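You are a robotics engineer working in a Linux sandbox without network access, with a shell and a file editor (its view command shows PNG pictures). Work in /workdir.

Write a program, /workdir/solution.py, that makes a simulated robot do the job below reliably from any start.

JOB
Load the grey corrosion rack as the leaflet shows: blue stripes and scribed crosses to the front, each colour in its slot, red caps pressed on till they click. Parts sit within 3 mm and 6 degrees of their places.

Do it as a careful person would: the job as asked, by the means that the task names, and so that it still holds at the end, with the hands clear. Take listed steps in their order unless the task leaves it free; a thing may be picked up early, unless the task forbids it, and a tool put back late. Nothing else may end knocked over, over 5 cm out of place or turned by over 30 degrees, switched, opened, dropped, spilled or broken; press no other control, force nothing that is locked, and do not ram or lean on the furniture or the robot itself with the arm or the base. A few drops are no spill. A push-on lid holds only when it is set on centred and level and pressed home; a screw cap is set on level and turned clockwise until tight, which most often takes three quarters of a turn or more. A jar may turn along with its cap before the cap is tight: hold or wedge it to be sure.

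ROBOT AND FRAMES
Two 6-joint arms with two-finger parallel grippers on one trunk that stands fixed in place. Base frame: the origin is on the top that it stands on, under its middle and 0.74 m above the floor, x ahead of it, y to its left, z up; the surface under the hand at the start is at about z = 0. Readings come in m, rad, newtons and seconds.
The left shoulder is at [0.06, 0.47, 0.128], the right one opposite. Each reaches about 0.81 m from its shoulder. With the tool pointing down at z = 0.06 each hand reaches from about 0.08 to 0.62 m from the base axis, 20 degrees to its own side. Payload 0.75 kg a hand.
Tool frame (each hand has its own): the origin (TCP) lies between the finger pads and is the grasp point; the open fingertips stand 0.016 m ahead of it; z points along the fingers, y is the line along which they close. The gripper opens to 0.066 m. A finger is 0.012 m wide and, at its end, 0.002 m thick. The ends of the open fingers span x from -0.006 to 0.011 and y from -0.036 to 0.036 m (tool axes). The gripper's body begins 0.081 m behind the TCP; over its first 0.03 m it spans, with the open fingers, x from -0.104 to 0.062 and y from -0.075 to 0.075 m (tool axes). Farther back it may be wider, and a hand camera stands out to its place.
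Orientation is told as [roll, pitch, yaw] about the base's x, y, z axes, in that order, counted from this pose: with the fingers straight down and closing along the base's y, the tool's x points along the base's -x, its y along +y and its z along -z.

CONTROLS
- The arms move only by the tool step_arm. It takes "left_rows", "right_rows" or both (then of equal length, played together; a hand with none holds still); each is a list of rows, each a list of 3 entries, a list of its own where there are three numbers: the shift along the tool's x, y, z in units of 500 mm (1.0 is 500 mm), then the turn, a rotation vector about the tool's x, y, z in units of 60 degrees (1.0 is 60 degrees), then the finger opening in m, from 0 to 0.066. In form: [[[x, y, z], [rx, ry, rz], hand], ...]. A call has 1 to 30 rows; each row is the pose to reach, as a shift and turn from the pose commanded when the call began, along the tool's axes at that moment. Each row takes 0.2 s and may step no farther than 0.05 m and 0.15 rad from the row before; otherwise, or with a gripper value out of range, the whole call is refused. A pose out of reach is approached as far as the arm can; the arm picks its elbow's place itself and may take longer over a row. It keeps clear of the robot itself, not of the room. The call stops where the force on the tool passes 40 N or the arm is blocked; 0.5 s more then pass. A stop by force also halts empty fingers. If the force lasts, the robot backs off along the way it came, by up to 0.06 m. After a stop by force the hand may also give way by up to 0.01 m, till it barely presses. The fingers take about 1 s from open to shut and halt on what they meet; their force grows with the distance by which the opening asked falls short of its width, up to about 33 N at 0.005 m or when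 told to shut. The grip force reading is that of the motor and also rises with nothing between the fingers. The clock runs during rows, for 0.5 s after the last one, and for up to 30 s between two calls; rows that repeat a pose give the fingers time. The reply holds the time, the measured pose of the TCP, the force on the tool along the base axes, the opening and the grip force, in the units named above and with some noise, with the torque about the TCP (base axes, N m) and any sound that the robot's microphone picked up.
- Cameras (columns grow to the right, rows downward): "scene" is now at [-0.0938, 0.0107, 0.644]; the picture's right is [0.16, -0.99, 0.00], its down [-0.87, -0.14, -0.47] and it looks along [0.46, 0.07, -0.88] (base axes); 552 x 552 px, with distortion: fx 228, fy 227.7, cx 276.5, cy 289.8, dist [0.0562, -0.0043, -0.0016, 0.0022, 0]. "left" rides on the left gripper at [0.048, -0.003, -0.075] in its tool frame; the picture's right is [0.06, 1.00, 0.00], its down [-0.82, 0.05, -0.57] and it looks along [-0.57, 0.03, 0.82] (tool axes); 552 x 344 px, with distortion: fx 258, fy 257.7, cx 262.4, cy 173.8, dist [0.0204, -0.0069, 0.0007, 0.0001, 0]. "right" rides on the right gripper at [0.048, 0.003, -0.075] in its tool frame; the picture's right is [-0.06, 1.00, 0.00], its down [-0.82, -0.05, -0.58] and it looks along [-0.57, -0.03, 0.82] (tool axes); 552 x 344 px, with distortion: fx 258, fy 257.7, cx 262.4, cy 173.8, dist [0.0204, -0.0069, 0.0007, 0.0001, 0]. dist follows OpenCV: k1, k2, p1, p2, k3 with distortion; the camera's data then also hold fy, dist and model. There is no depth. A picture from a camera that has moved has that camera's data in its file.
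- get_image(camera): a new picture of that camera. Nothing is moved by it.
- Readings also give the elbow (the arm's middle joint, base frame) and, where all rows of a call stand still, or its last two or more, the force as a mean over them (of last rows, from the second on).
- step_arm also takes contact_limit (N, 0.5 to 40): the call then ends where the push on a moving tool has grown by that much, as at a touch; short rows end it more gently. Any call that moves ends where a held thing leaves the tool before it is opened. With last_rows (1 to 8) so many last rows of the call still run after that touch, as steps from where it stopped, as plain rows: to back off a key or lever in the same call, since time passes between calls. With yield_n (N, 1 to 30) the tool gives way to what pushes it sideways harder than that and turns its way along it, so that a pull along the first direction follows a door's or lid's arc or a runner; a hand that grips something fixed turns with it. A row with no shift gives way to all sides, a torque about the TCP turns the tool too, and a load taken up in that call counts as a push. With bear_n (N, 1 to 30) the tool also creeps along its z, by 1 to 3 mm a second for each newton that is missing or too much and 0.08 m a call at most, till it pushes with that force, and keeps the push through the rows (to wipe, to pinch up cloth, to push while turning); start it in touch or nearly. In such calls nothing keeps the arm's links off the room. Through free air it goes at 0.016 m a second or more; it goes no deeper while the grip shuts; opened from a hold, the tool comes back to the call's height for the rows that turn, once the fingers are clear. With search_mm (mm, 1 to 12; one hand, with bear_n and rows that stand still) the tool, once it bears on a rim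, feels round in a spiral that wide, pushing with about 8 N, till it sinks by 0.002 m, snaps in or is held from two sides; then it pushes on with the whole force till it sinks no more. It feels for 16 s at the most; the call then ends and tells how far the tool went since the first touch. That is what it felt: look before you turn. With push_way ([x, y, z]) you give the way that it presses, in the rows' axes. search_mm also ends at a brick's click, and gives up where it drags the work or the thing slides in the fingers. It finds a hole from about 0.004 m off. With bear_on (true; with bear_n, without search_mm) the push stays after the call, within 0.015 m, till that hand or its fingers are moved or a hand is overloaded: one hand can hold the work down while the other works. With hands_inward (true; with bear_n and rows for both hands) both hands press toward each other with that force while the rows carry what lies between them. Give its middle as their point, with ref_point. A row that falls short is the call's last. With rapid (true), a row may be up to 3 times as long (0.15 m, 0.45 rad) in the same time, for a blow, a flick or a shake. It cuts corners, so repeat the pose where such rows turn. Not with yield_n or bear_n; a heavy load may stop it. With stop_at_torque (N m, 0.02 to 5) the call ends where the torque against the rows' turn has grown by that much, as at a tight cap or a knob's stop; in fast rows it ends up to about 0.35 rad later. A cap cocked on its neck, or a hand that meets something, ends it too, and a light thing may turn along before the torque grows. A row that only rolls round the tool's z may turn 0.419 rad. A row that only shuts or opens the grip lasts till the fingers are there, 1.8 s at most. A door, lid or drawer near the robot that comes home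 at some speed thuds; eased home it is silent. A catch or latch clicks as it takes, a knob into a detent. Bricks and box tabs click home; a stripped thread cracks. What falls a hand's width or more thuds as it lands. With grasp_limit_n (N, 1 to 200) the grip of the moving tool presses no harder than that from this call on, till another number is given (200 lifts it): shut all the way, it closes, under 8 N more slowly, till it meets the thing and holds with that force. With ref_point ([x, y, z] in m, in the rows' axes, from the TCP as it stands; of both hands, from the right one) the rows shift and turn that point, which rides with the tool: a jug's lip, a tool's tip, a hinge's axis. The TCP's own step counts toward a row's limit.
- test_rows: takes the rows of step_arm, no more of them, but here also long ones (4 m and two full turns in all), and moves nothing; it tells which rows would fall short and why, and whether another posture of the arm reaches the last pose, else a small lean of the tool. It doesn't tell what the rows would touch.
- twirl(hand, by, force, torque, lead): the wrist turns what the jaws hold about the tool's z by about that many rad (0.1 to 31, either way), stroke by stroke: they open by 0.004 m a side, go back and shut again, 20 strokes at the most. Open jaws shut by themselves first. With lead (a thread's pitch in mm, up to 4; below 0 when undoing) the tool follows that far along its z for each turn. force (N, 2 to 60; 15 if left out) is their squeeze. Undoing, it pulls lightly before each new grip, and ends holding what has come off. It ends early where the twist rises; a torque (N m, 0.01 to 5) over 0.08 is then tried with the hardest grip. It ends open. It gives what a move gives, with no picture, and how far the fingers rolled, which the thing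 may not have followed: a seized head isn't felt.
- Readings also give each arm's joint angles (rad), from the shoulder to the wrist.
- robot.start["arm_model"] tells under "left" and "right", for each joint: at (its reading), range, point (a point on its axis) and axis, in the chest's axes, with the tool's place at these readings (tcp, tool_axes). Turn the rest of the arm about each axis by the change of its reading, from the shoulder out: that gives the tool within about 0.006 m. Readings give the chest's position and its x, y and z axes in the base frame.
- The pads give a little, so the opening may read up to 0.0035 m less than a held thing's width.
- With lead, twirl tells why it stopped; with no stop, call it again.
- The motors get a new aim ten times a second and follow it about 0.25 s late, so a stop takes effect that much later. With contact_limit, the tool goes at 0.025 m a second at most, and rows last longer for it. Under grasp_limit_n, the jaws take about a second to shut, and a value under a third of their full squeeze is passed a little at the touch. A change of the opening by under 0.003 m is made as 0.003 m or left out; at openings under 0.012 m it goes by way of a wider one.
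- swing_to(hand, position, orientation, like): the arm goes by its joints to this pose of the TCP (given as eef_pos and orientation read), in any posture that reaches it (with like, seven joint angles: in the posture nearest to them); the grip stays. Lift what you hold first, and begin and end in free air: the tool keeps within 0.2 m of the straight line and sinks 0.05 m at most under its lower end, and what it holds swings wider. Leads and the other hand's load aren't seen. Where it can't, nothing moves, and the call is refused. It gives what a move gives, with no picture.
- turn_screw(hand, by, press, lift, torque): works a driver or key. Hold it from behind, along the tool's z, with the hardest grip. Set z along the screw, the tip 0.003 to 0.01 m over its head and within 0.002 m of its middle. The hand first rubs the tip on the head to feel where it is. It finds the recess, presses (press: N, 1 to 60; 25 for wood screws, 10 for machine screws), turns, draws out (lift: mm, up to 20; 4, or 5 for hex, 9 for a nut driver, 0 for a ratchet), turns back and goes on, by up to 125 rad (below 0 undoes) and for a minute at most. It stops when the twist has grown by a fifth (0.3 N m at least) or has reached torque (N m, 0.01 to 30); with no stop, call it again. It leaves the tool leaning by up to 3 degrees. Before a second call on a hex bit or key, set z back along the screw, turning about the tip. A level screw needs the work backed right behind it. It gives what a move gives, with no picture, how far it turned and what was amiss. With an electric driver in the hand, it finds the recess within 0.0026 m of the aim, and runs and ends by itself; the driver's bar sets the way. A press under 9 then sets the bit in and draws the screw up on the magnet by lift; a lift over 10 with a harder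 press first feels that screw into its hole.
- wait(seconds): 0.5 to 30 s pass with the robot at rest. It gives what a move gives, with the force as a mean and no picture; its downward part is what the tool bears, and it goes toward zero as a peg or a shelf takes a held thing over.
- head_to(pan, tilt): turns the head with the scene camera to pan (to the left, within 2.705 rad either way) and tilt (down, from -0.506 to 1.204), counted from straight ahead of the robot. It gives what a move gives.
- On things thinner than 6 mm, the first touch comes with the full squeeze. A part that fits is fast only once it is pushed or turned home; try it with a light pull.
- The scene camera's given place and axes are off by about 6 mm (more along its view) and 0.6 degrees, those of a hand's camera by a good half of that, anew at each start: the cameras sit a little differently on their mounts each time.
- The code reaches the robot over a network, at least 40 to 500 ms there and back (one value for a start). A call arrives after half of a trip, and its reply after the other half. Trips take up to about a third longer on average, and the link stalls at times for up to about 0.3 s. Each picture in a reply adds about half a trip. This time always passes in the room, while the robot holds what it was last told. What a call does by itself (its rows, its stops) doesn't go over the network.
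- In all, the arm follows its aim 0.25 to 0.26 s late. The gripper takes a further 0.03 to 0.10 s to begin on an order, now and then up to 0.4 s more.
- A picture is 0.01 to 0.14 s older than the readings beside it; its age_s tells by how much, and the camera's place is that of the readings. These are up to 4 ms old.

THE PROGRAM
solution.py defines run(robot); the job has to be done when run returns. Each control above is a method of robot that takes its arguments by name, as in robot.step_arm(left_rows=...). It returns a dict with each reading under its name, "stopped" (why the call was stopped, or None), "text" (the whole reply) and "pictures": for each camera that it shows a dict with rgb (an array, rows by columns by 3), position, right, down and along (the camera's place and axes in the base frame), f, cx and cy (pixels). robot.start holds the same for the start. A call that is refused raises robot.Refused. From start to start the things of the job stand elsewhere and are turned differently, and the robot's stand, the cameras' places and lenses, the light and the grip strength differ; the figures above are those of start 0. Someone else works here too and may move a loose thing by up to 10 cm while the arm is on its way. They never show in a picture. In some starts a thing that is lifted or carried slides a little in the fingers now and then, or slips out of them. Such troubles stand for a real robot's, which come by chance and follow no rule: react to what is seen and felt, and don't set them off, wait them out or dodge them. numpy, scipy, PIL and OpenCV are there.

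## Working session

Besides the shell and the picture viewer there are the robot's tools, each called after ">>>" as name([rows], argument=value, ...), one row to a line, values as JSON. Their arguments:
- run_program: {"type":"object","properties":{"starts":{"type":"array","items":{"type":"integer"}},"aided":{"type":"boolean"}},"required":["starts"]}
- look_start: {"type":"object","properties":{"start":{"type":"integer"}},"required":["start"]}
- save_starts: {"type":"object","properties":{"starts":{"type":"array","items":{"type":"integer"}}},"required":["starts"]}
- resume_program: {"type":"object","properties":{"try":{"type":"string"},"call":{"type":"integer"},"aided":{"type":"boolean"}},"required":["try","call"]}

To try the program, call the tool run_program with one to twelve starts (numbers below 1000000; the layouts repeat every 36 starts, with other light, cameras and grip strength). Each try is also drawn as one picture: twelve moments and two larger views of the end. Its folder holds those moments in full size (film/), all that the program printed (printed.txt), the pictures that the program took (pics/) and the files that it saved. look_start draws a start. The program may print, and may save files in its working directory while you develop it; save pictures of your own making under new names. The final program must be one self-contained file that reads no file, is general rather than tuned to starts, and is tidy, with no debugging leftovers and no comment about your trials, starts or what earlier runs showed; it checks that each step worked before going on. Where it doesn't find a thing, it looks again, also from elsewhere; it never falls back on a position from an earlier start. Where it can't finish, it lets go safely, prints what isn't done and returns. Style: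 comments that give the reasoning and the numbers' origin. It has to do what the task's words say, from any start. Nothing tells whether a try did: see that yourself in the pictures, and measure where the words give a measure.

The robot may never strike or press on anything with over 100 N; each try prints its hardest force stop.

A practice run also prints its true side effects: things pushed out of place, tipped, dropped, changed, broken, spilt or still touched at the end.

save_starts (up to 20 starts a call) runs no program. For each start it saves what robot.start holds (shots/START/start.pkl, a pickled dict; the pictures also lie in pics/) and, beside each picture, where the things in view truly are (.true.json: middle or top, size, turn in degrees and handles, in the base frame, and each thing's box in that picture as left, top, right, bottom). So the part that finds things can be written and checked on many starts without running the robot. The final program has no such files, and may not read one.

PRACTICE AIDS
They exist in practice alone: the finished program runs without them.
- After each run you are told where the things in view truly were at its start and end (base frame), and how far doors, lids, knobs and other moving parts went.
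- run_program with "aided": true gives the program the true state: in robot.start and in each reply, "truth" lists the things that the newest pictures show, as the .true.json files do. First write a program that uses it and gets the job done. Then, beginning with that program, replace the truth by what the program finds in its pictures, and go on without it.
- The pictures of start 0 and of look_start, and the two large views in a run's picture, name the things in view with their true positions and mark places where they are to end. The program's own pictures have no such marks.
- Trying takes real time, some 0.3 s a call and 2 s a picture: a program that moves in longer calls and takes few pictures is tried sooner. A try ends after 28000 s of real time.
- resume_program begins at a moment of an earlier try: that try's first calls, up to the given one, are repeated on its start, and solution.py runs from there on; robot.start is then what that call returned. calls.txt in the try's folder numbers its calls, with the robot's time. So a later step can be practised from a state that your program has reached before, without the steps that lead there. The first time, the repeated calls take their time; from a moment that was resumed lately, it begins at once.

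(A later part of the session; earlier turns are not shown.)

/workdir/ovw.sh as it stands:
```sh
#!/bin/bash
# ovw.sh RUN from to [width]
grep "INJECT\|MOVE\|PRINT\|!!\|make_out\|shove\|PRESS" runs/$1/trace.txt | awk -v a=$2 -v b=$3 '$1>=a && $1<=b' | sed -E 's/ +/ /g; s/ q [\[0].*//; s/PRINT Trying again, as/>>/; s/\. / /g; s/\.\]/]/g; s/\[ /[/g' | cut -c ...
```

>>> run_program(starts=[37,38,39,40])

```text
start 37: the program ran to its end; ended at 1039 s after 638 calls; force stops 0; side effects: none; picture: runs/036_start37/film.png
truly, at the start (base frame, m): slotted bar middle [0.333, 0.36, 0.011], turned -113.0 degrees; slotted bar middle [0.476, 0.316, 0.011], turned -85.0 degrees; scribed panel middle [0.209, 0.295, 0.051], turned -92.0 degrees; scribed panel middle [0.146, 0.297, 0.051], turned -92.0 degrees; scribed panel middle [0.204, 0.175, 0.051], turned -92.0 degrees; scribed panel middle [0.14, 0.177, 0.051], turned -92.0 degrees; scribed panel middle [0.202, 0.115, 0.051], turned -92.0 degrees; scribed panel middle [0.138, 0.117, 0.051], turned -92.0 degrees; scribed panel middle [0.207, 0.235, 0.051], turned -92.0 degrees; scribed panel middle [0.143, 0.237, 0.051], turned -92.0 degrees; rod sample middle [0.23, -0.349, 0.057], turned -76.0 degrees; measuring tube middle [0.367, -0.239, 0.06], turned -76.0 degrees; fog funnel middle [0.518, -0.457, 0.036], turned -146.0 degrees; rod sample middle [0.243, -0.398, 0.057], turned -76.0 degrees; measuring tube middle [0.391, -0.332, 0.06], turned -76.0 degrees; fog funnel middle [0.488, -0.325, 0.036], turned 0.0 degrees
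truly, at the end (base frame, m): slotted bar middle [0.288, -0.006, 0.034], turned -90.0 degrees; slotted bar middle [0.354, -0.006, 0.034], turned -90.0 degrees; scribed panel middle [0.298, 0.085, 0.064], turned -90.0 degrees; scribed panel middle [0.297, 0.024, 0.064], turned -90.0 degrees; scribed panel middle [0.297, -0.036, 0.064], turned -90.0 degrees; scribed panel middle [0.297, -0.096, 0.064], turned -90.0 degrees; scribed panel middle [0.363, 0.084, 0.064], turned -90.0 degrees; scribed panel middle [0.363, 0.025, 0.064], turned -90.0 degrees; scribed panel middle [0.363, -0.036, 0.064], turned -90.0 degrees; scribed panel middle [0.364, -0.096, 0.064], turned -90.0 degrees; rod sample middle [0.43, 0.03, 0.07], turned 1.0 degrees; measuring tube middle [0.43, 0.107, 0.073], turned 43.0 degrees; fog funnel middle [0.43, 0.107, 0.12], turned 6.0 degrees; rod sample middle [0.43, -0.04, 0.07], turned -30.0 degrees; measuring tube middle [0.43, -0.117, 0.073], turned -46.0 degrees; fog funnel middle [0.43, -0.117, 0.12], turned 14.0 degrees
The rack is loaded.

start 38: the program ran to its end; ended at 1125 s after 628 calls; force stops 0; side effects: none; picture: runs/036_start38/film.png
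truly, at the start (base frame, m): slotted bar middle [0.379, 0.317, 0.011], turned -94.0 degrees; slotted bar middle [0.45, 0.267, 0.011], turned -85.0 degrees; scribed panel middle [0.283, 0.391, 0.051], turned -100.0 degrees; scribed panel middle [0.219, 0.401, 0.051], turned -100.0 degrees; scribed panel middle [0.262, 0.272, 0.051], turned -100.0 degrees; scribed panel middle [0.199, 0.283, 0.051], turned -100.0 degrees; scribed panel middle [0.252, 0.213, 0.051], turned -100.0 degrees; scribed panel middle [0.189, 0.224, 0.051], turned -100.0 degrees; scribed panel middle [0.272, 0.331, 0.051], turned -100.0 degrees; scribed panel middle [0.209, 0.342, 0.051], turned -100.0 degrees; rod sample middle [0.207, -0.365, 0.057], turned -88.0 degrees; measuring tube middle [0.364, -0.286, 0.06], turned -88.0 degrees; fog funnel middle [0.563, -0.315, 0.036], turned 74.0 degrees; rod sample middle [0.209, -0.415, 0.057], turned -88.0 degrees; measuring tube middle [0.367, -0.382, 0.06], turned -88.0 degrees; fog funnel middle [0.283, -0.539, 0.036], turned 76.0 degrees
truly, at the end (base frame, m): slotted bar middle [0.304, -0.055, 0.034], turned -90.0 degrees; slotted bar middle [0.238, -0.055, 0.034], turned -90.0 degrees; scribed panel middle [0.247, 0.036, 0.064], turned -90.0 degrees; scribed panel middle [0.313, -0.146, 0.064], turned -90.0 degrees; scribed panel middle [0.247, -0.085, 0.064], turned -90.0 degrees; scribed panel middle [0.247, -0.145, 0.064], turned -90.0 degrees; scribed panel middle [0.313, 0.034, 0.064], turned -90.0 degrees; scribed panel middle [0.313, -0.025, 0.064], turned -90.0 degrees; scribed panel middle [0.313, -0.086, 0.064], turned -90.0 degrees; scribed panel middle [0.247, -0.025, 0.064], turned -90.0 degrees; rod sample middle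 [0.38, -0.02, 0.07], turned -120.0 degrees; measuring tube middle [0.38, -0.167, 0.073], turned -74.0 degrees; fog funnel middle [0.38, 0.057, 0.121], turned 118.0 degrees; rod sample middle [0.38, -0.09, 0.07], turned -60.0 degrees; measuring tube middle [0.38, 0.057, 0.073], turned -45.0 degrees; fog funnel middle [0.38, -0.167, 0.12], turned 136.0 degrees
The rack is loaded.

start 39: the program ran to its end; ended at 1546 s after 843 calls; force stops 0; side effects: none; picture: runs/036_start39/film.png
truly, at the start (base frame, m): slotted bar middle [0.411, 0.228, 0.011], turned -87.0 degrees; slotted bar middle [0.507, 0.187, 0.011], turned -87.0 degrees; scribed panel middle [0.248, 0.299, 0.051], turned -69.0 degrees; scribed panel middle [0.188, 0.276, 0.051], turned -69.0 degrees; scribed panel middle [0.291, 0.187, 0.051], turned -69.0 degrees; scribed panel middle [0.231, 0.164, 0.051], turned -69.0 degrees; scribed panel middle [0.312, 0.131, 0.051], turned -69.0 degrees; scribed panel middle [0.253, 0.108, 0.051], turned -69.0 degrees; scribed panel middle [0.269, 0.243, 0.051], turned -69.0 degrees; scribed panel middle [0.209, 0.22, 0.051], turned -69.0 degrees; rod sample middle [0.337, -0.408, 0.057], turned -92.0 degrees; measuring tube middle [0.5, -0.342, 0.06], turned -92.0 degrees; fog funnel middle [0.204, -0.376, 0.036], turned -63.0 degrees; rod sample middle [0.335, -0.458, 0.057], turned -92.0 degrees; measuring tube middle [0.496, -0.438, 0.06], turned -92.0 degrees; fog funnel middle [0.259, -0.582, 0.036], turned -12.0 degrees
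truly, at the end (base frame, m): slotted bar middle [0.288, -0.105, 0.034], turned -90.0 degrees; slotted bar middle [0.354, -0.105, 0.034], turned -90.0 degrees; scribed panel middle [0.297, -0.015, 0.064], turned -90.0 degrees; scribed panel middle [0.297, -0.074, 0.064], turned -90.0 degrees; scribed panel middle [0.297, -0.135, 0.064], turned -90.0 degrees; scribed panel middle [0.297, -0.196, 0.064], turned -90.0 degrees; scribed panel middle [0.363, -0.015, 0.064], turned -90.0 degrees; scribed panel middle [0.363, -0.074, 0.064], turned -90.0 degrees; scribed panel middle [0.363, -0.135, 0.064], turned -90.0 degrees; scribed panel middle [0.363, -0.194, 0.064], turned -90.0 degrees; rod sample middle [0.43, -0.07, 0.07], turned -90.0 degrees; measuring tube middle [0.43, 0.007, 0.073], turned -60.0 degrees; fog funnel middle [0.43, -0.217, 0.12], turned -60.0 degrees; rod sample middle [0.43, -0.14, 0.07], turned -51.0 degrees; measuring tube middle [0.43, -0.217, 0.073], turned -60.0 degrees; fog funnel middle [0.43, 0.007, 0.12], turned 120.0 degrees
Trying again, as the fingers closed to 0 mm on the bar.
Trying again, as the left arm was stopped: stopped in row 8 (left hand): the held thing left the tool; the commanded pose is now the measured one.
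Trying again, as the green panel has slid in the fingers.
Trying again, as the green panel has slid in the fingers.
Trying again, as the green panel has slid in the fingers.
The rack is loaded.

start 40: the program ran to its end; ended at 1386 s after 841 calls; force stops 0; side effects: none; picture: runs/036_start40/film.png
truly, at the start (base frame, m): slotted bar middle [0.403, 0.31, 0.011], turned -101.0 degrees; slotted bar middle [0.516, 0.22, 0.011], turned -75.0 degrees; scribed panel middle [0.311, 0.342, 0.051], turned -86.0 degrees; scribed panel middle [0.247, 0.337, 0.051], turned -86.0 degrees; scribed panel middle [0.319, 0.222, 0.051], turned -86.0 degrees; scribed panel middle [0.255, 0.217, 0.051], turned -86.0 degrees; scribed panel middle [0.324, 0.162, 0.051], turned -86.0 degrees; scribed panel middle [0.26, 0.157, 0.051], turned -86.0 degrees; scribed panel middle [0.315, 0.282, 0.051], turned -86.0 degrees; scribed panel middle [0.251, 0.277, 0.051], turned -86.0 degrees; rod sample middle [0.291, -0.453, 0.057], turned -91.0 degrees; measuring tube middle [0.453, -0.384, 0.06], turned -91.0 degrees; fog funnel middle [0.201, -0.359, 0.036], turned -46.0 degrees; rod sample middle [0.29, -0.503, 0.057], turned -91.0 degrees; measuring tube middle [0.451, -0.48, 0.06], turned -91.0 degrees; fog funnel middle [0.462, -0.309, 0.036], turned 90.0 degrees
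truly, at the end (base frame, m): slotted bar middle [0.288, -0.105, 0.034], turned -90.0 degrees; slotted bar middle [0.354, -0.105, 0.034], turned -90.0 degrees; scribed panel middle [0.364, -0.135, 0.064], turned -90.0 degrees; scribed panel middle [0.297, -0.075, 0.064], turned -90.0 degrees; scribed panel middle [0.297, -0.134, 0.064], turned -90.0 degrees; scribed panel middle [0.297, -0.195, 0.064], turned -90.0 degrees; scribed panel middle [0.364, -0.015, 0.064], turned -90.0 degrees; scribed panel middle [0.364, -0.075, 0.064], turned -90.0 degrees; scribed panel middle [0.297, -0.015, 0.064], turned -90.0 degrees; scribed panel middle [0.364, -0.195, 0.064], turned -90.0 degrees; rod sample middle [0.43, -0.14, 0.07], turned -44.0 degrees; measuring tube middle [0.43, -0.217, 0.073], turned -75.0 degrees; fog funnel middle [0.43, -0.217, 0.121], turned -62.0 degrees; rod sample middle [0.43, -0.07, 0.07], turned -44.0 degrees; measuring tube middle [0.43, 0.007, 0.073], turned -44.0 degrees; fog funnel middle [0.43, 0.007, 0.121], turned 119.0 degrees
Trying again, as the cap is not where it was.
Trying again, as the right arm was stopped: stopped in row 5 (right hand): the held thing left the tool; the commanded pose is now the measured one.
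Trying again, as the red panel has slid in the fingers.
Trying again, as the green panel has slid in the fingers.
Trying again, as the green panel has slid in the fingers.
Trying again, as the green panel has slid in the fingers.
Trying again, as the yellow panel lies otherwise than it seemed.
Trying again, as the red panel has slid in the fingers.
The rack is loaded.
```

```bash
cd /workdir && cp solution.py v/safe_036.py && cat > ends.py <<'E'
"""ends.py RUNPREFIX : last pictures of both hands (the review) for each try"""
import sys,glob,cv2,numpy as np
ims=[]
for d in sorted(glob.glob(f'runs/{sys.argv[1]}_start*')):
    f=sorted(glob.glob(d+'/pics/*_left.png'),key=lambda x:int(x.split('/')[-1].split('_')[0]))[-1]
    im=cv2.imread(f)[::-1,::-1][20:300,96:456].copy(); cv2.putText(im,d.split('start')[1],(4,20),0,.7,(0,255,255),2); ims.append(im)
ims+=[ims[0]*0]*(-len(ims)%4); cv2.imwrite('v/a.png',np.vstack([np.hstack(ims[k:k+4]) for k in range(0,len(ims),4)]))
E
python ends.py 036; ./ovw.sh 029_start29 400 1200 150 | head -50
```

```text
 424 680 MOVE left bar [605 166 0] -> [200 -80 0] cost 1.2 (g1.1 pick 0.1 put 0.1) slant 20 cam low open 49 depth 0
 453 731 MOVE right bar [201 -80 -0] -> [286 -107 23] cost 1.1 (g0.4 pick 0.3 put 0.4) slant 0 cam high open 49 depth 29
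 483 777 MOVE left red panel [231 319 13] -> [347 -197 29] cost 7.4 (g3.9 pick 0.1 put 3.4) slant 50 cam high open 28 depth 7
 516 845 MOVE left black panel [293 299 14] -> [347 -137 30] cost 3.9 (g1.0 pick 0.3 put 2.6) slant 40 cam low open 28 depth 7
 544 889 MOVE right green panel [177 148 14] -> [348 -76 30] cost 1.4 (g0.6 pick 0.0 put 0.8) slant 30 cam low open 28 depth 9
 550 901 >> the green panel lies otherwise than it seemed.
 550 901 MOVE right green panel [169 144 13] -> [348 -76 30] cost 1.3 (g0.2 pick 0.3 put 0.8) slant 20 cam low open 28 depth 9
 578 941 MOVE right yellow panel [233 125 14] -> [348 -17 30] cost 2.7 (g1.4 pick 0.0 put 1.3) slant 40 cam low open 28 depth 9
 607 986 MOVE right green panel [189 196 14] -> [282 -197 30] cost 2.0 (g1.0 pick 0.0 put 0.9) slant 40 cam low open 28 depth 9
 622 1017 >> the green panel has slid in the fingers.
 623 1019 MOVE right green panel [290 -190 62] -> [280 -196 30] cost 4.7 (g0.0 pick 0.0 put 0.7) slant 42 cam low open 28 depth 15
 644 1045 MOVE left yellow panel [246 175 13] -> [282 -136 29] cost 1.6 (g1.0 pick 0.3 put 0.2) slant 40 cam low open 28 depth 15
 661 1073 >> the yellow panel has slid in the fingers.
 662 1076 MOVE left yellow panel [293 -126 73] -> [282 -136 29] cost 4.7 (g0.0 pick 0.0 put 0.7) slant 40 cam low open 28 depth 15
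 682 1102 MOVE left red panel [209 251 14] -> [282 -76 29] cost 1.3 (g0.2 pick 0.1 put 1.0) slant 20 cam low open 28 depth 9
 697 1124 >> the red panel has slid in the fingers.
 698 1126 MOVE left red panel [291 -66 80] -> [232 117 13] cost 1.6 (g0.0 pick 0.0 put 0.1) slant 20 cam low open 28 depth 17
 755 1222 >> the red panel does not go into its seat.
 759 1229 MOVE left red panel [79 208 124] -> [282 -76 29] cost 6.8 (g0.0 pick 0.0 put 1.3) slant 21 cam low open 28 depth 9
 777 1260 >> the left arm cannot reach that far.
 777 1260 MOVE left black panel [273 240 12] -> [282 -16 28] cost 0.9 (g0.1 pick 0.1 put 0.7) slant 10 cam low open 28 depth 9
 815 1333 PRINT The rack is loaded.
```

View /workdir/v/a.png

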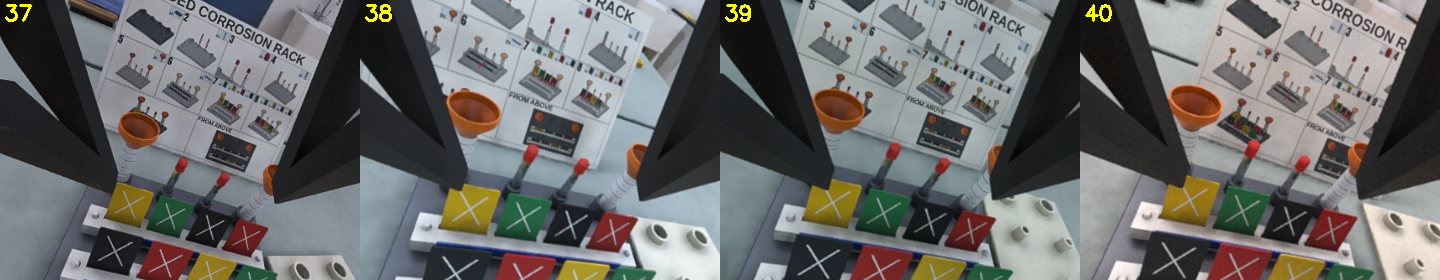

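```bash
cd /workdir; ls; wc -l src/*; cat res.py
```

```text
__pycache__
al.py
bh.py
bq.py
bs.py
build.py
bv.py
cal.py
capv.py
coll.py
core.py
crop.py
dev.py
e2.py
ed.py
ends.py
hq.py
hs.py
hz.py
inj.py
ins.py
jl.py
jl2.py
lay.py
lf.py
loc.py
mh.py
mkinj.sh
mklay.py
mo.py
mo.sh
mont.py
old
ov
ovw.sh
ovz.py
pa.py
pics
q.py
q2.py
q3.py
res.py
rp.py
runs
shots
shw.py
sl.py
sl2.py
sl3.py
smoke.py
solution.py
src
st.py
st2.py
start0
sv.py
t.py
t1.py
t27.py
tc.py
td.py
tips.py
tp.py
tpa.sh
tr.sh
v
      0 src/__pycache__
    180 src/p1_geometry.py
    184 src/p2_arm.py
    397 src/p3_things.py
    270 src/p4_vision.py
    339 src/p5_find.py
    336 src/p6_plan.py
    556 src/p7_bench.py
    379 src/p8_job.py
    275 src/p9_job.py
   2916 total
"""python res.py run call : writes a solution.py that resumes from the checkpoint at that call; python res.py : plain dev wrapper"""
import sys,glob
H="import sys; sys.path[:0]=['/workdir']\nimport dev\n"; F="def run(robot): dev.main(robot,script)\n"
if len(sys.argv)==1: s="def script(C,robot): C.run(robot)\n"
else:
    cks=sorted(int(f[-8:-4]) for f in glob.glob(f'runs/{sys.argv[1]}/ck*.pkl')); n=max(c for c in cks if c<=int(sys.argv[2]))
    import os; base=int(open(f'runs/{sys.argv[1]}/base.txt').read()) if os.path.exists(f'runs/{sys.argv[1]}/base.txt') else 0
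    print('resume at call',n+base); s=f"def script(C,robot): dev.resume(C,robot,'/workdir/runs/{sys.argv[1]}/ck{n:04d}.pkl',{n+base})\n"
open('solution.py','w').write(H+s+F)wc: src/__pycache__: Is a directory
```

```bash
cd /workdir; cat src/p9_job.py
```

```text
from p8_job import *


# ----------------------------------------------------------------------------------------------
# The job
# ----------------------------------------------------------------------------------------------

# The leaflet's steps 7 and 8, from the left as the robot sees it.
ROWS = {"rear": ("yellow", "green", "black", "red"), "front": ("black", "red", "yellow", "green")}
ATTEMPTS = 10           # moves and mishaps for one seat before it is given up


class Job(Fitter):
    def __init__(self, robot):
        super().__init__(robot)
        self.seats, self.attempts = {}, Counter()


    def carries(self, thing):
        return any(other.carrier is thing for other in self.things)

    def done(self, seat):
        thing = self.occupant(seat)
        return (bool(thing) and thing.colour == seat.colour and not thing.askew
                and (thing.clicked or thing.kind is not CAP))

    def steps(self):
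        """The leaflet's steps with their seats, as far as these are there yet. A step begins at the
        seat farthest from the parts, so that the nearer ones can serve as relays."""
        def kept(carrier, name, make):
            return self.seats.setdefault((carrier, name), make)

        def far_first(seats, supply):
            return sorted(seats, key=lambda seat: -np.linalg.norm(seat.pose()[:2, 3] - supply.middle[:2]))

        def on(seats, make):
            return [kept(thing, "top", make(thing)) for thing in map(self.occupant, seats) if thing]

        rack = self.rack
        rods = far_first(kept(rack, "rods", [socket(ROD, rack, xy, RACK_TOP, 48.7) for xy in ROD_SEATS]), self.tray)
        tubes = far_first(kept(rack, "tubes", [socket(TUBE, rack, xy, RACK_TOP, 50.8) for xy in TUBE_SEATS]), self.tray)
        bars = kept(rack, "bars", [socket(BAR, rack, (x, 0), RACK_TOP, 51.8) for x in (REAR_BAR_X, FRONT_BAR_X)])
        steps = {"rods": rods, "caps": on(rods, cap_seat), "tubes": tubes,
                 "funnels": on(tubes, funnel_seat), "bars": bars}
        for (row, colours), bar in zip(ROWS.items(), map(self.occupant, bars)):
            slots = kept(bar, row, [slot(bar, *place) for place in zip(SLOT_Y, colours)]) if bar else []
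            steps[f"panels of the {row} row"] = far_first(slots, self.stand)
        return steps

    def all_seats(self):
        return [seat for step in self.steps().values() for seat in step]

    # ---- deciding ----------------------------------------------------------------------------

    def spots(self, thing):
        """Free places on the rack and the table where the thing can rest, the nearest first."""
        kind, room = thing.kind, Room([t for t in self.obstacles() if t is not thing], -1.0)
        # A rod stands too unsteadily, and a panel is hard to take up again once it lies flat.
        rests = kind.rests[kind is ROD:] if kind is not PANEL or isinstance(thing.carrier, Arm) else []
        found, clear = [], 0.014
        if overturned(thing):
            # Stood on an edge, a bar falls onto its base or top if it leans by under 54 degrees,
            # and else onto a side. The hand clears the table at up to 57 degrees.
            rolls = (123, -123) if thing.T[2, 2] < -0.7 else [-40 * np.sign(thing.T[2, 0])]
            rests, clear = [rolled(roll) for roll in rolls], 0.03
        for x, y in product(np.arange(0.16, 0.55, 0.04), np.arange(-0.4, 0.41, 0.04)):
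            carrier, level = support(self.things, np.array([x, y, 0]))
            for rest, yaw in product(rests, range(0, 360, 45)):
                if yaw == 0 or not kind.turned or rest[2, 2] < 0.9:
                    T = at(x, y, level, yaw * DEG) @ at(*-apply(rest, kind.shape.middle)[:2]) @ rest
                    if room.gap(apply(T, kind.skin) + UP * 0.02 * bool(carrier), clear + MM) > clear and (
                            not carrier or support(self.things, T[:3, 3] + (T[:3, 3] - (x, y, 0)))[0] is carrier):
                        cost = np.hypot(*(self.rack.middle - (x, y, 0))[:2]) + 0.3 * np.hypot(*(thing.middle - (x, y, 0))[:2])
                        found.append((cost + 0.1 * (rest[2, 2] < 0.9), Seat(kind, carrier, inv(carrier.T) @ T if carrier else T, 0)))
        # Mixing the order a little gives a wide choice of places and turns among the first ones.
        costs = [cost for cost, _ in found] + np.random.default_rng(len(thing.failures)).uniform(0, 0.25, len(found))
        return [found[k][1] for k in np.argsort(costs)[:200]]

    def relays(self, thing, later=(), loose=True):
        """Places where the thing can wait for another grasp or the other hand."""
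        yield from (seat for seat in (*later, *self.sources) if seat.kind is thing.kind and not self.occupant(seat))
        yield from self.spots(thing) if loose else []

    def choose(self, seat, earlier, later):
        """The next move towards filling the seat."""
        free = [t for t in self.all(seat.kind) if t.seat not in earlier and not self.carries(t)]
        if seat.kind in (CAP, FUNNEL):
            # Pulled off again, a cap or a funnel takes its rod or tube along.
            free, later = [t for t in free if t.seat not in later], []
        free = [t for t in free if t.colour in (seat.colour, "panel")]
        free = [t for t in free if t.seat is seat] or [t for t in free if not t.astray] or free
        for thing in [self.rack] + [self.stand] * (seat.kind in (BAR, PANEL)) + free:
            if thing.doubt > 2 * MM and not isinstance(thing.carrier, Arm) and not self.inspect(thing):
                self.lose(thing)
                raise Trouble(f"the {thing} is not where it was")
        free = [t for t in free if t.colour == seat.colour]
        held = [arm.held for arm in self.arms if arm.held]
        options = [Moves(self.arms, thing, self.obstacles()) for thing in held or free if thing in free]
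        best, limit = None, HARDEST
        for moves in options:
            undoing = DETOUR * (moves.thing.seat in later and self.done(moves.thing.seat))
            plan = moves.plan(seat, limit - undoing)
            if plan:
                best, limit = plan, plan.cost + undoing
        limit = limit if best else 2 * HARDEST
        for moves in options if limit > EASY else ():
            patience = 30       # how many more places are tried once one has been found to work
            for relay in self.relays(moves.thing, later, limit > AWKWARD) if moves.can_take() else ():
                first = moves.plan(relay, limit - DETOUR)
                second = first and moves.plan(seat, limit - DETOUR - first.cost, relay)
                if second:
                    best, limit = first, first.cost + second.cost + DETOUR
                patience -= bool(best)
                if limit < EASY + DETOUR and best.seat is not seat or not patience:
                    break
        if held:
            return best or self.plan_aside(held[0], later)
        return best or self.plan_clearing(free)

    def plan_aside(self, thing, later=(), away_from=None):
        """A move that gets the thing out of the hand, or out of the way of another; or None."""
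        moves, relays = Moves(self.arms, thing, self.obstacles()), list(self.relays(thing, later))
        if away_from:
            relays = [relay for relay in relays if relay.carrier is not self.rack
                      and np.linalg.norm(relay.pose()[:2, 3] - away_from.middle[:2]) > 0.11]
        plans = (moves.plan(relay, limit) for limit in (EASY, AWKWARD, HARDEST) for relay in relays)
        return next(filter(None, plans), None) if moves.can_take() else None

    def plan_clearing(self, things):
        """A move that takes away a part which keeps the hands from one of these things; or None."""
        loose = [t for t in self.things if t.kind in GRIPS and (not t.seat or t.seat in self.sources)]
        for thing in things:
            for other in sorted(loose, key=lambda t: np.linalg.norm(t.middle - thing.middle)):
                if other is not thing and np.linalg.norm(other.middle - thing.middle) < other.shape.radius + 0.12:
                    rest = [t for t in self.obstacles() if t is not other]
                    plan = Moves(self.arms, thing, rest).can_take() and self.plan_aside(other, away_from=thing)
                    if plan:
                        return plan
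        return None

    # ---- doing -------------------------------------------------------------------------------

    def advance(self, seat, earlier, later):
        thing = self.occupant(seat)
        if thing and thing.kind is CAP and not thing.askew:
            return self.press(thing)
        if thing and thing.colour != seat.colour and not any(arm.held for arm in self.arms):
            plan = self.plan_aside(thing)
        else:
            plan = self.choose(seat, earlier, later)
        if not plan:
            full = [arm for arm in self.arms if arm.held]
            return self.set_down(full[0]) if full else self.loosen(seat)
        try:
            self.carry_out(plan)
        except Trouble:
            plan.thing.failures.append((plan.arm, plan.grasp.local, plan.seat))
            raise

    def loosen(self, seat):
        """No hand can bring any part to this seat, so right a loose one or push it to a better place."""
        loose = [t for t in self.all(seat.kind) if t.colour == seat.colour and not t.seat and not t.astray]
        for thing in loose:
            plan = overturned(thing) and self.plan_aside(thing)
            if plan:
                return self.carry_out(plan)
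            options = list(shoves(self.arms, thing, self.obstacles()))
            if options:
                return self.shove(thing, *min(options, key=lambda option: option[0] + 30 * np.linalg.norm(option[3]))[1:])
        # It may have been made out wrongly.
        for thing in self.all(seat.kind):
            if thing.colour == seat.colour and (thing in loose or thing.askew):
                self.drop(thing)
        raise Trouble(f"no hand can bring a {seat.kind.name} to its seat")

    def recover(self):
        """After a mishap: take stock of the hands, and find whatever has gone astray."""
        stopped = self.anchor_arms()
        for arm in self.arms:
            if arm.held:
                arm.fingers(arm.grasp.opening if arm.stops >= CAUGHT else 0.0)
                if arm.stops >= CAUGHT or arm.gap < arm.grasp.grip.width * MM / 4:
                    self.drop(arm.held)
                    arm.held, arm.load = None, 0.0
        if self.lost or stopped:
            self.relocate()

    def review(self):
        """Look over the rack from both sides, in case something was knocked after it went in."""
        corners = apply(self.rack.T, np.array(list(product((-0.08, 0.08), (-0.12, 0.12), [0.09]))))
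        self.park()
        for arm in self.arms:
            self.face(arm, corners, (0.3, 0.36), 45, [yaw_of(self.rack.T) - 0.5 * SIDE[arm.hand]])
        views = self.views(self.arms)
        self.tie(views, self.rack)
        # A part that carries others is hidden by them, but is in its place if they are.
        for thing in map(self.occupant, filter(self.done, self.all_seats())):
            if not self.carries(thing):
                self.verify(thing, views)

    def load(self):
        """Work at the first seat that is not done yet, till none is left and a last look agrees."""
        mishap = False
        while True:
            seats = self.all_seats()
            pending = [seat for seat in seats if not self.done(seat) and self.attempts[seat] < ATTEMPTS]
            seat = pending[0] if pending else None
            self.attempts[seat] += 1
            if self.attempts[seat] > ATTEMPTS:
                raise Trouble("the last look over the rack did not succeed")
            try:
                if mishap or self.lost:
                    self.recover()
                    mishap = False
                elif seat:
                    k = seats.index(seat)
                    self.advance(seat, seats[:k], [s for s in seats[k + 1:] if s.kind is seat.kind])
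                else:
                    return self.review()
            except Trouble as trouble:
                print(f"Trying again, as {trouble}.")
                mishap = True

    def begin(self):
        """Survey the bench; if that fails, once more with the head held otherwise."""
        for tilt in (1.0, 1.1, 0.9):
            try:
                return self.survey(tilt)
            except Trouble as trouble:
                print(f"Looking again, as {trouble}.")
        raise Trouble("the bench could not be surveyed")

    def set_down(self, arm):
        """Lower the held thing, just as it hangs, onto the nearest free spot of the table."""
        thing, room = arm.held, self.room(arm)
        lowest = min(apply(thing.T, thing.shape.corners)[:, 2].min(), arm.T[2, 3] - 0.02)
        for x, y in sorted(product(np.arange(-0.3, 0.31, 0.05), repeat=2), key=np.linalg.norm):
            T = shifted(arm.T, (x, y, 1 * MM - lowest))
            for q in arm.solutions(shifted(T, UP * (SLIDE[thing.kind] + 5 * MM))):
                if on_table(T[:3, 3]) and room.free(arm, q) and route(arm, q, room):
                    self.travel(arm, q)
                    arm.line(T, 5 * MM)
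                    return self.let_go(arm, Seat(thing.kind, None, thing.T, 0), Place(thing.T, 0.0))
        raise Trouble(f"there is no free spot for the {thing}")

    def leave(self):
        """Put down whatever is still held, and take the hands away."""
        for arm in self.arms:
            for attempt in range(3):
                try:
                    self.anchor_arms()
                    if arm.held:
                        plan = attempt == 0 and self.plan_aside(arm.held)
                        self.carry_out(plan) if plan else self.set_down(arm)
                    self.park(arm)
                    break
                except Trouble as trouble:
                    print(f"While leaving, {trouble}.")

    def report(self):
        if not self.things or not self.sources:
            return print("Not done: the whole job.")
        undone = [name for name, seats in self.steps().items() if len(seats) < 2 or not all(map(self.done, seats))]
        print("Not done: " + ", ".join(undone) + "." if undone else "The rack is loaded.")


def run(robot):
    job = Job(robot)
    try:
        job.begin()
        job.load()
    except Trouble as trouble:
        print(f"Giving up, as {trouble}.")
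    job.leave()
    job.report()
```

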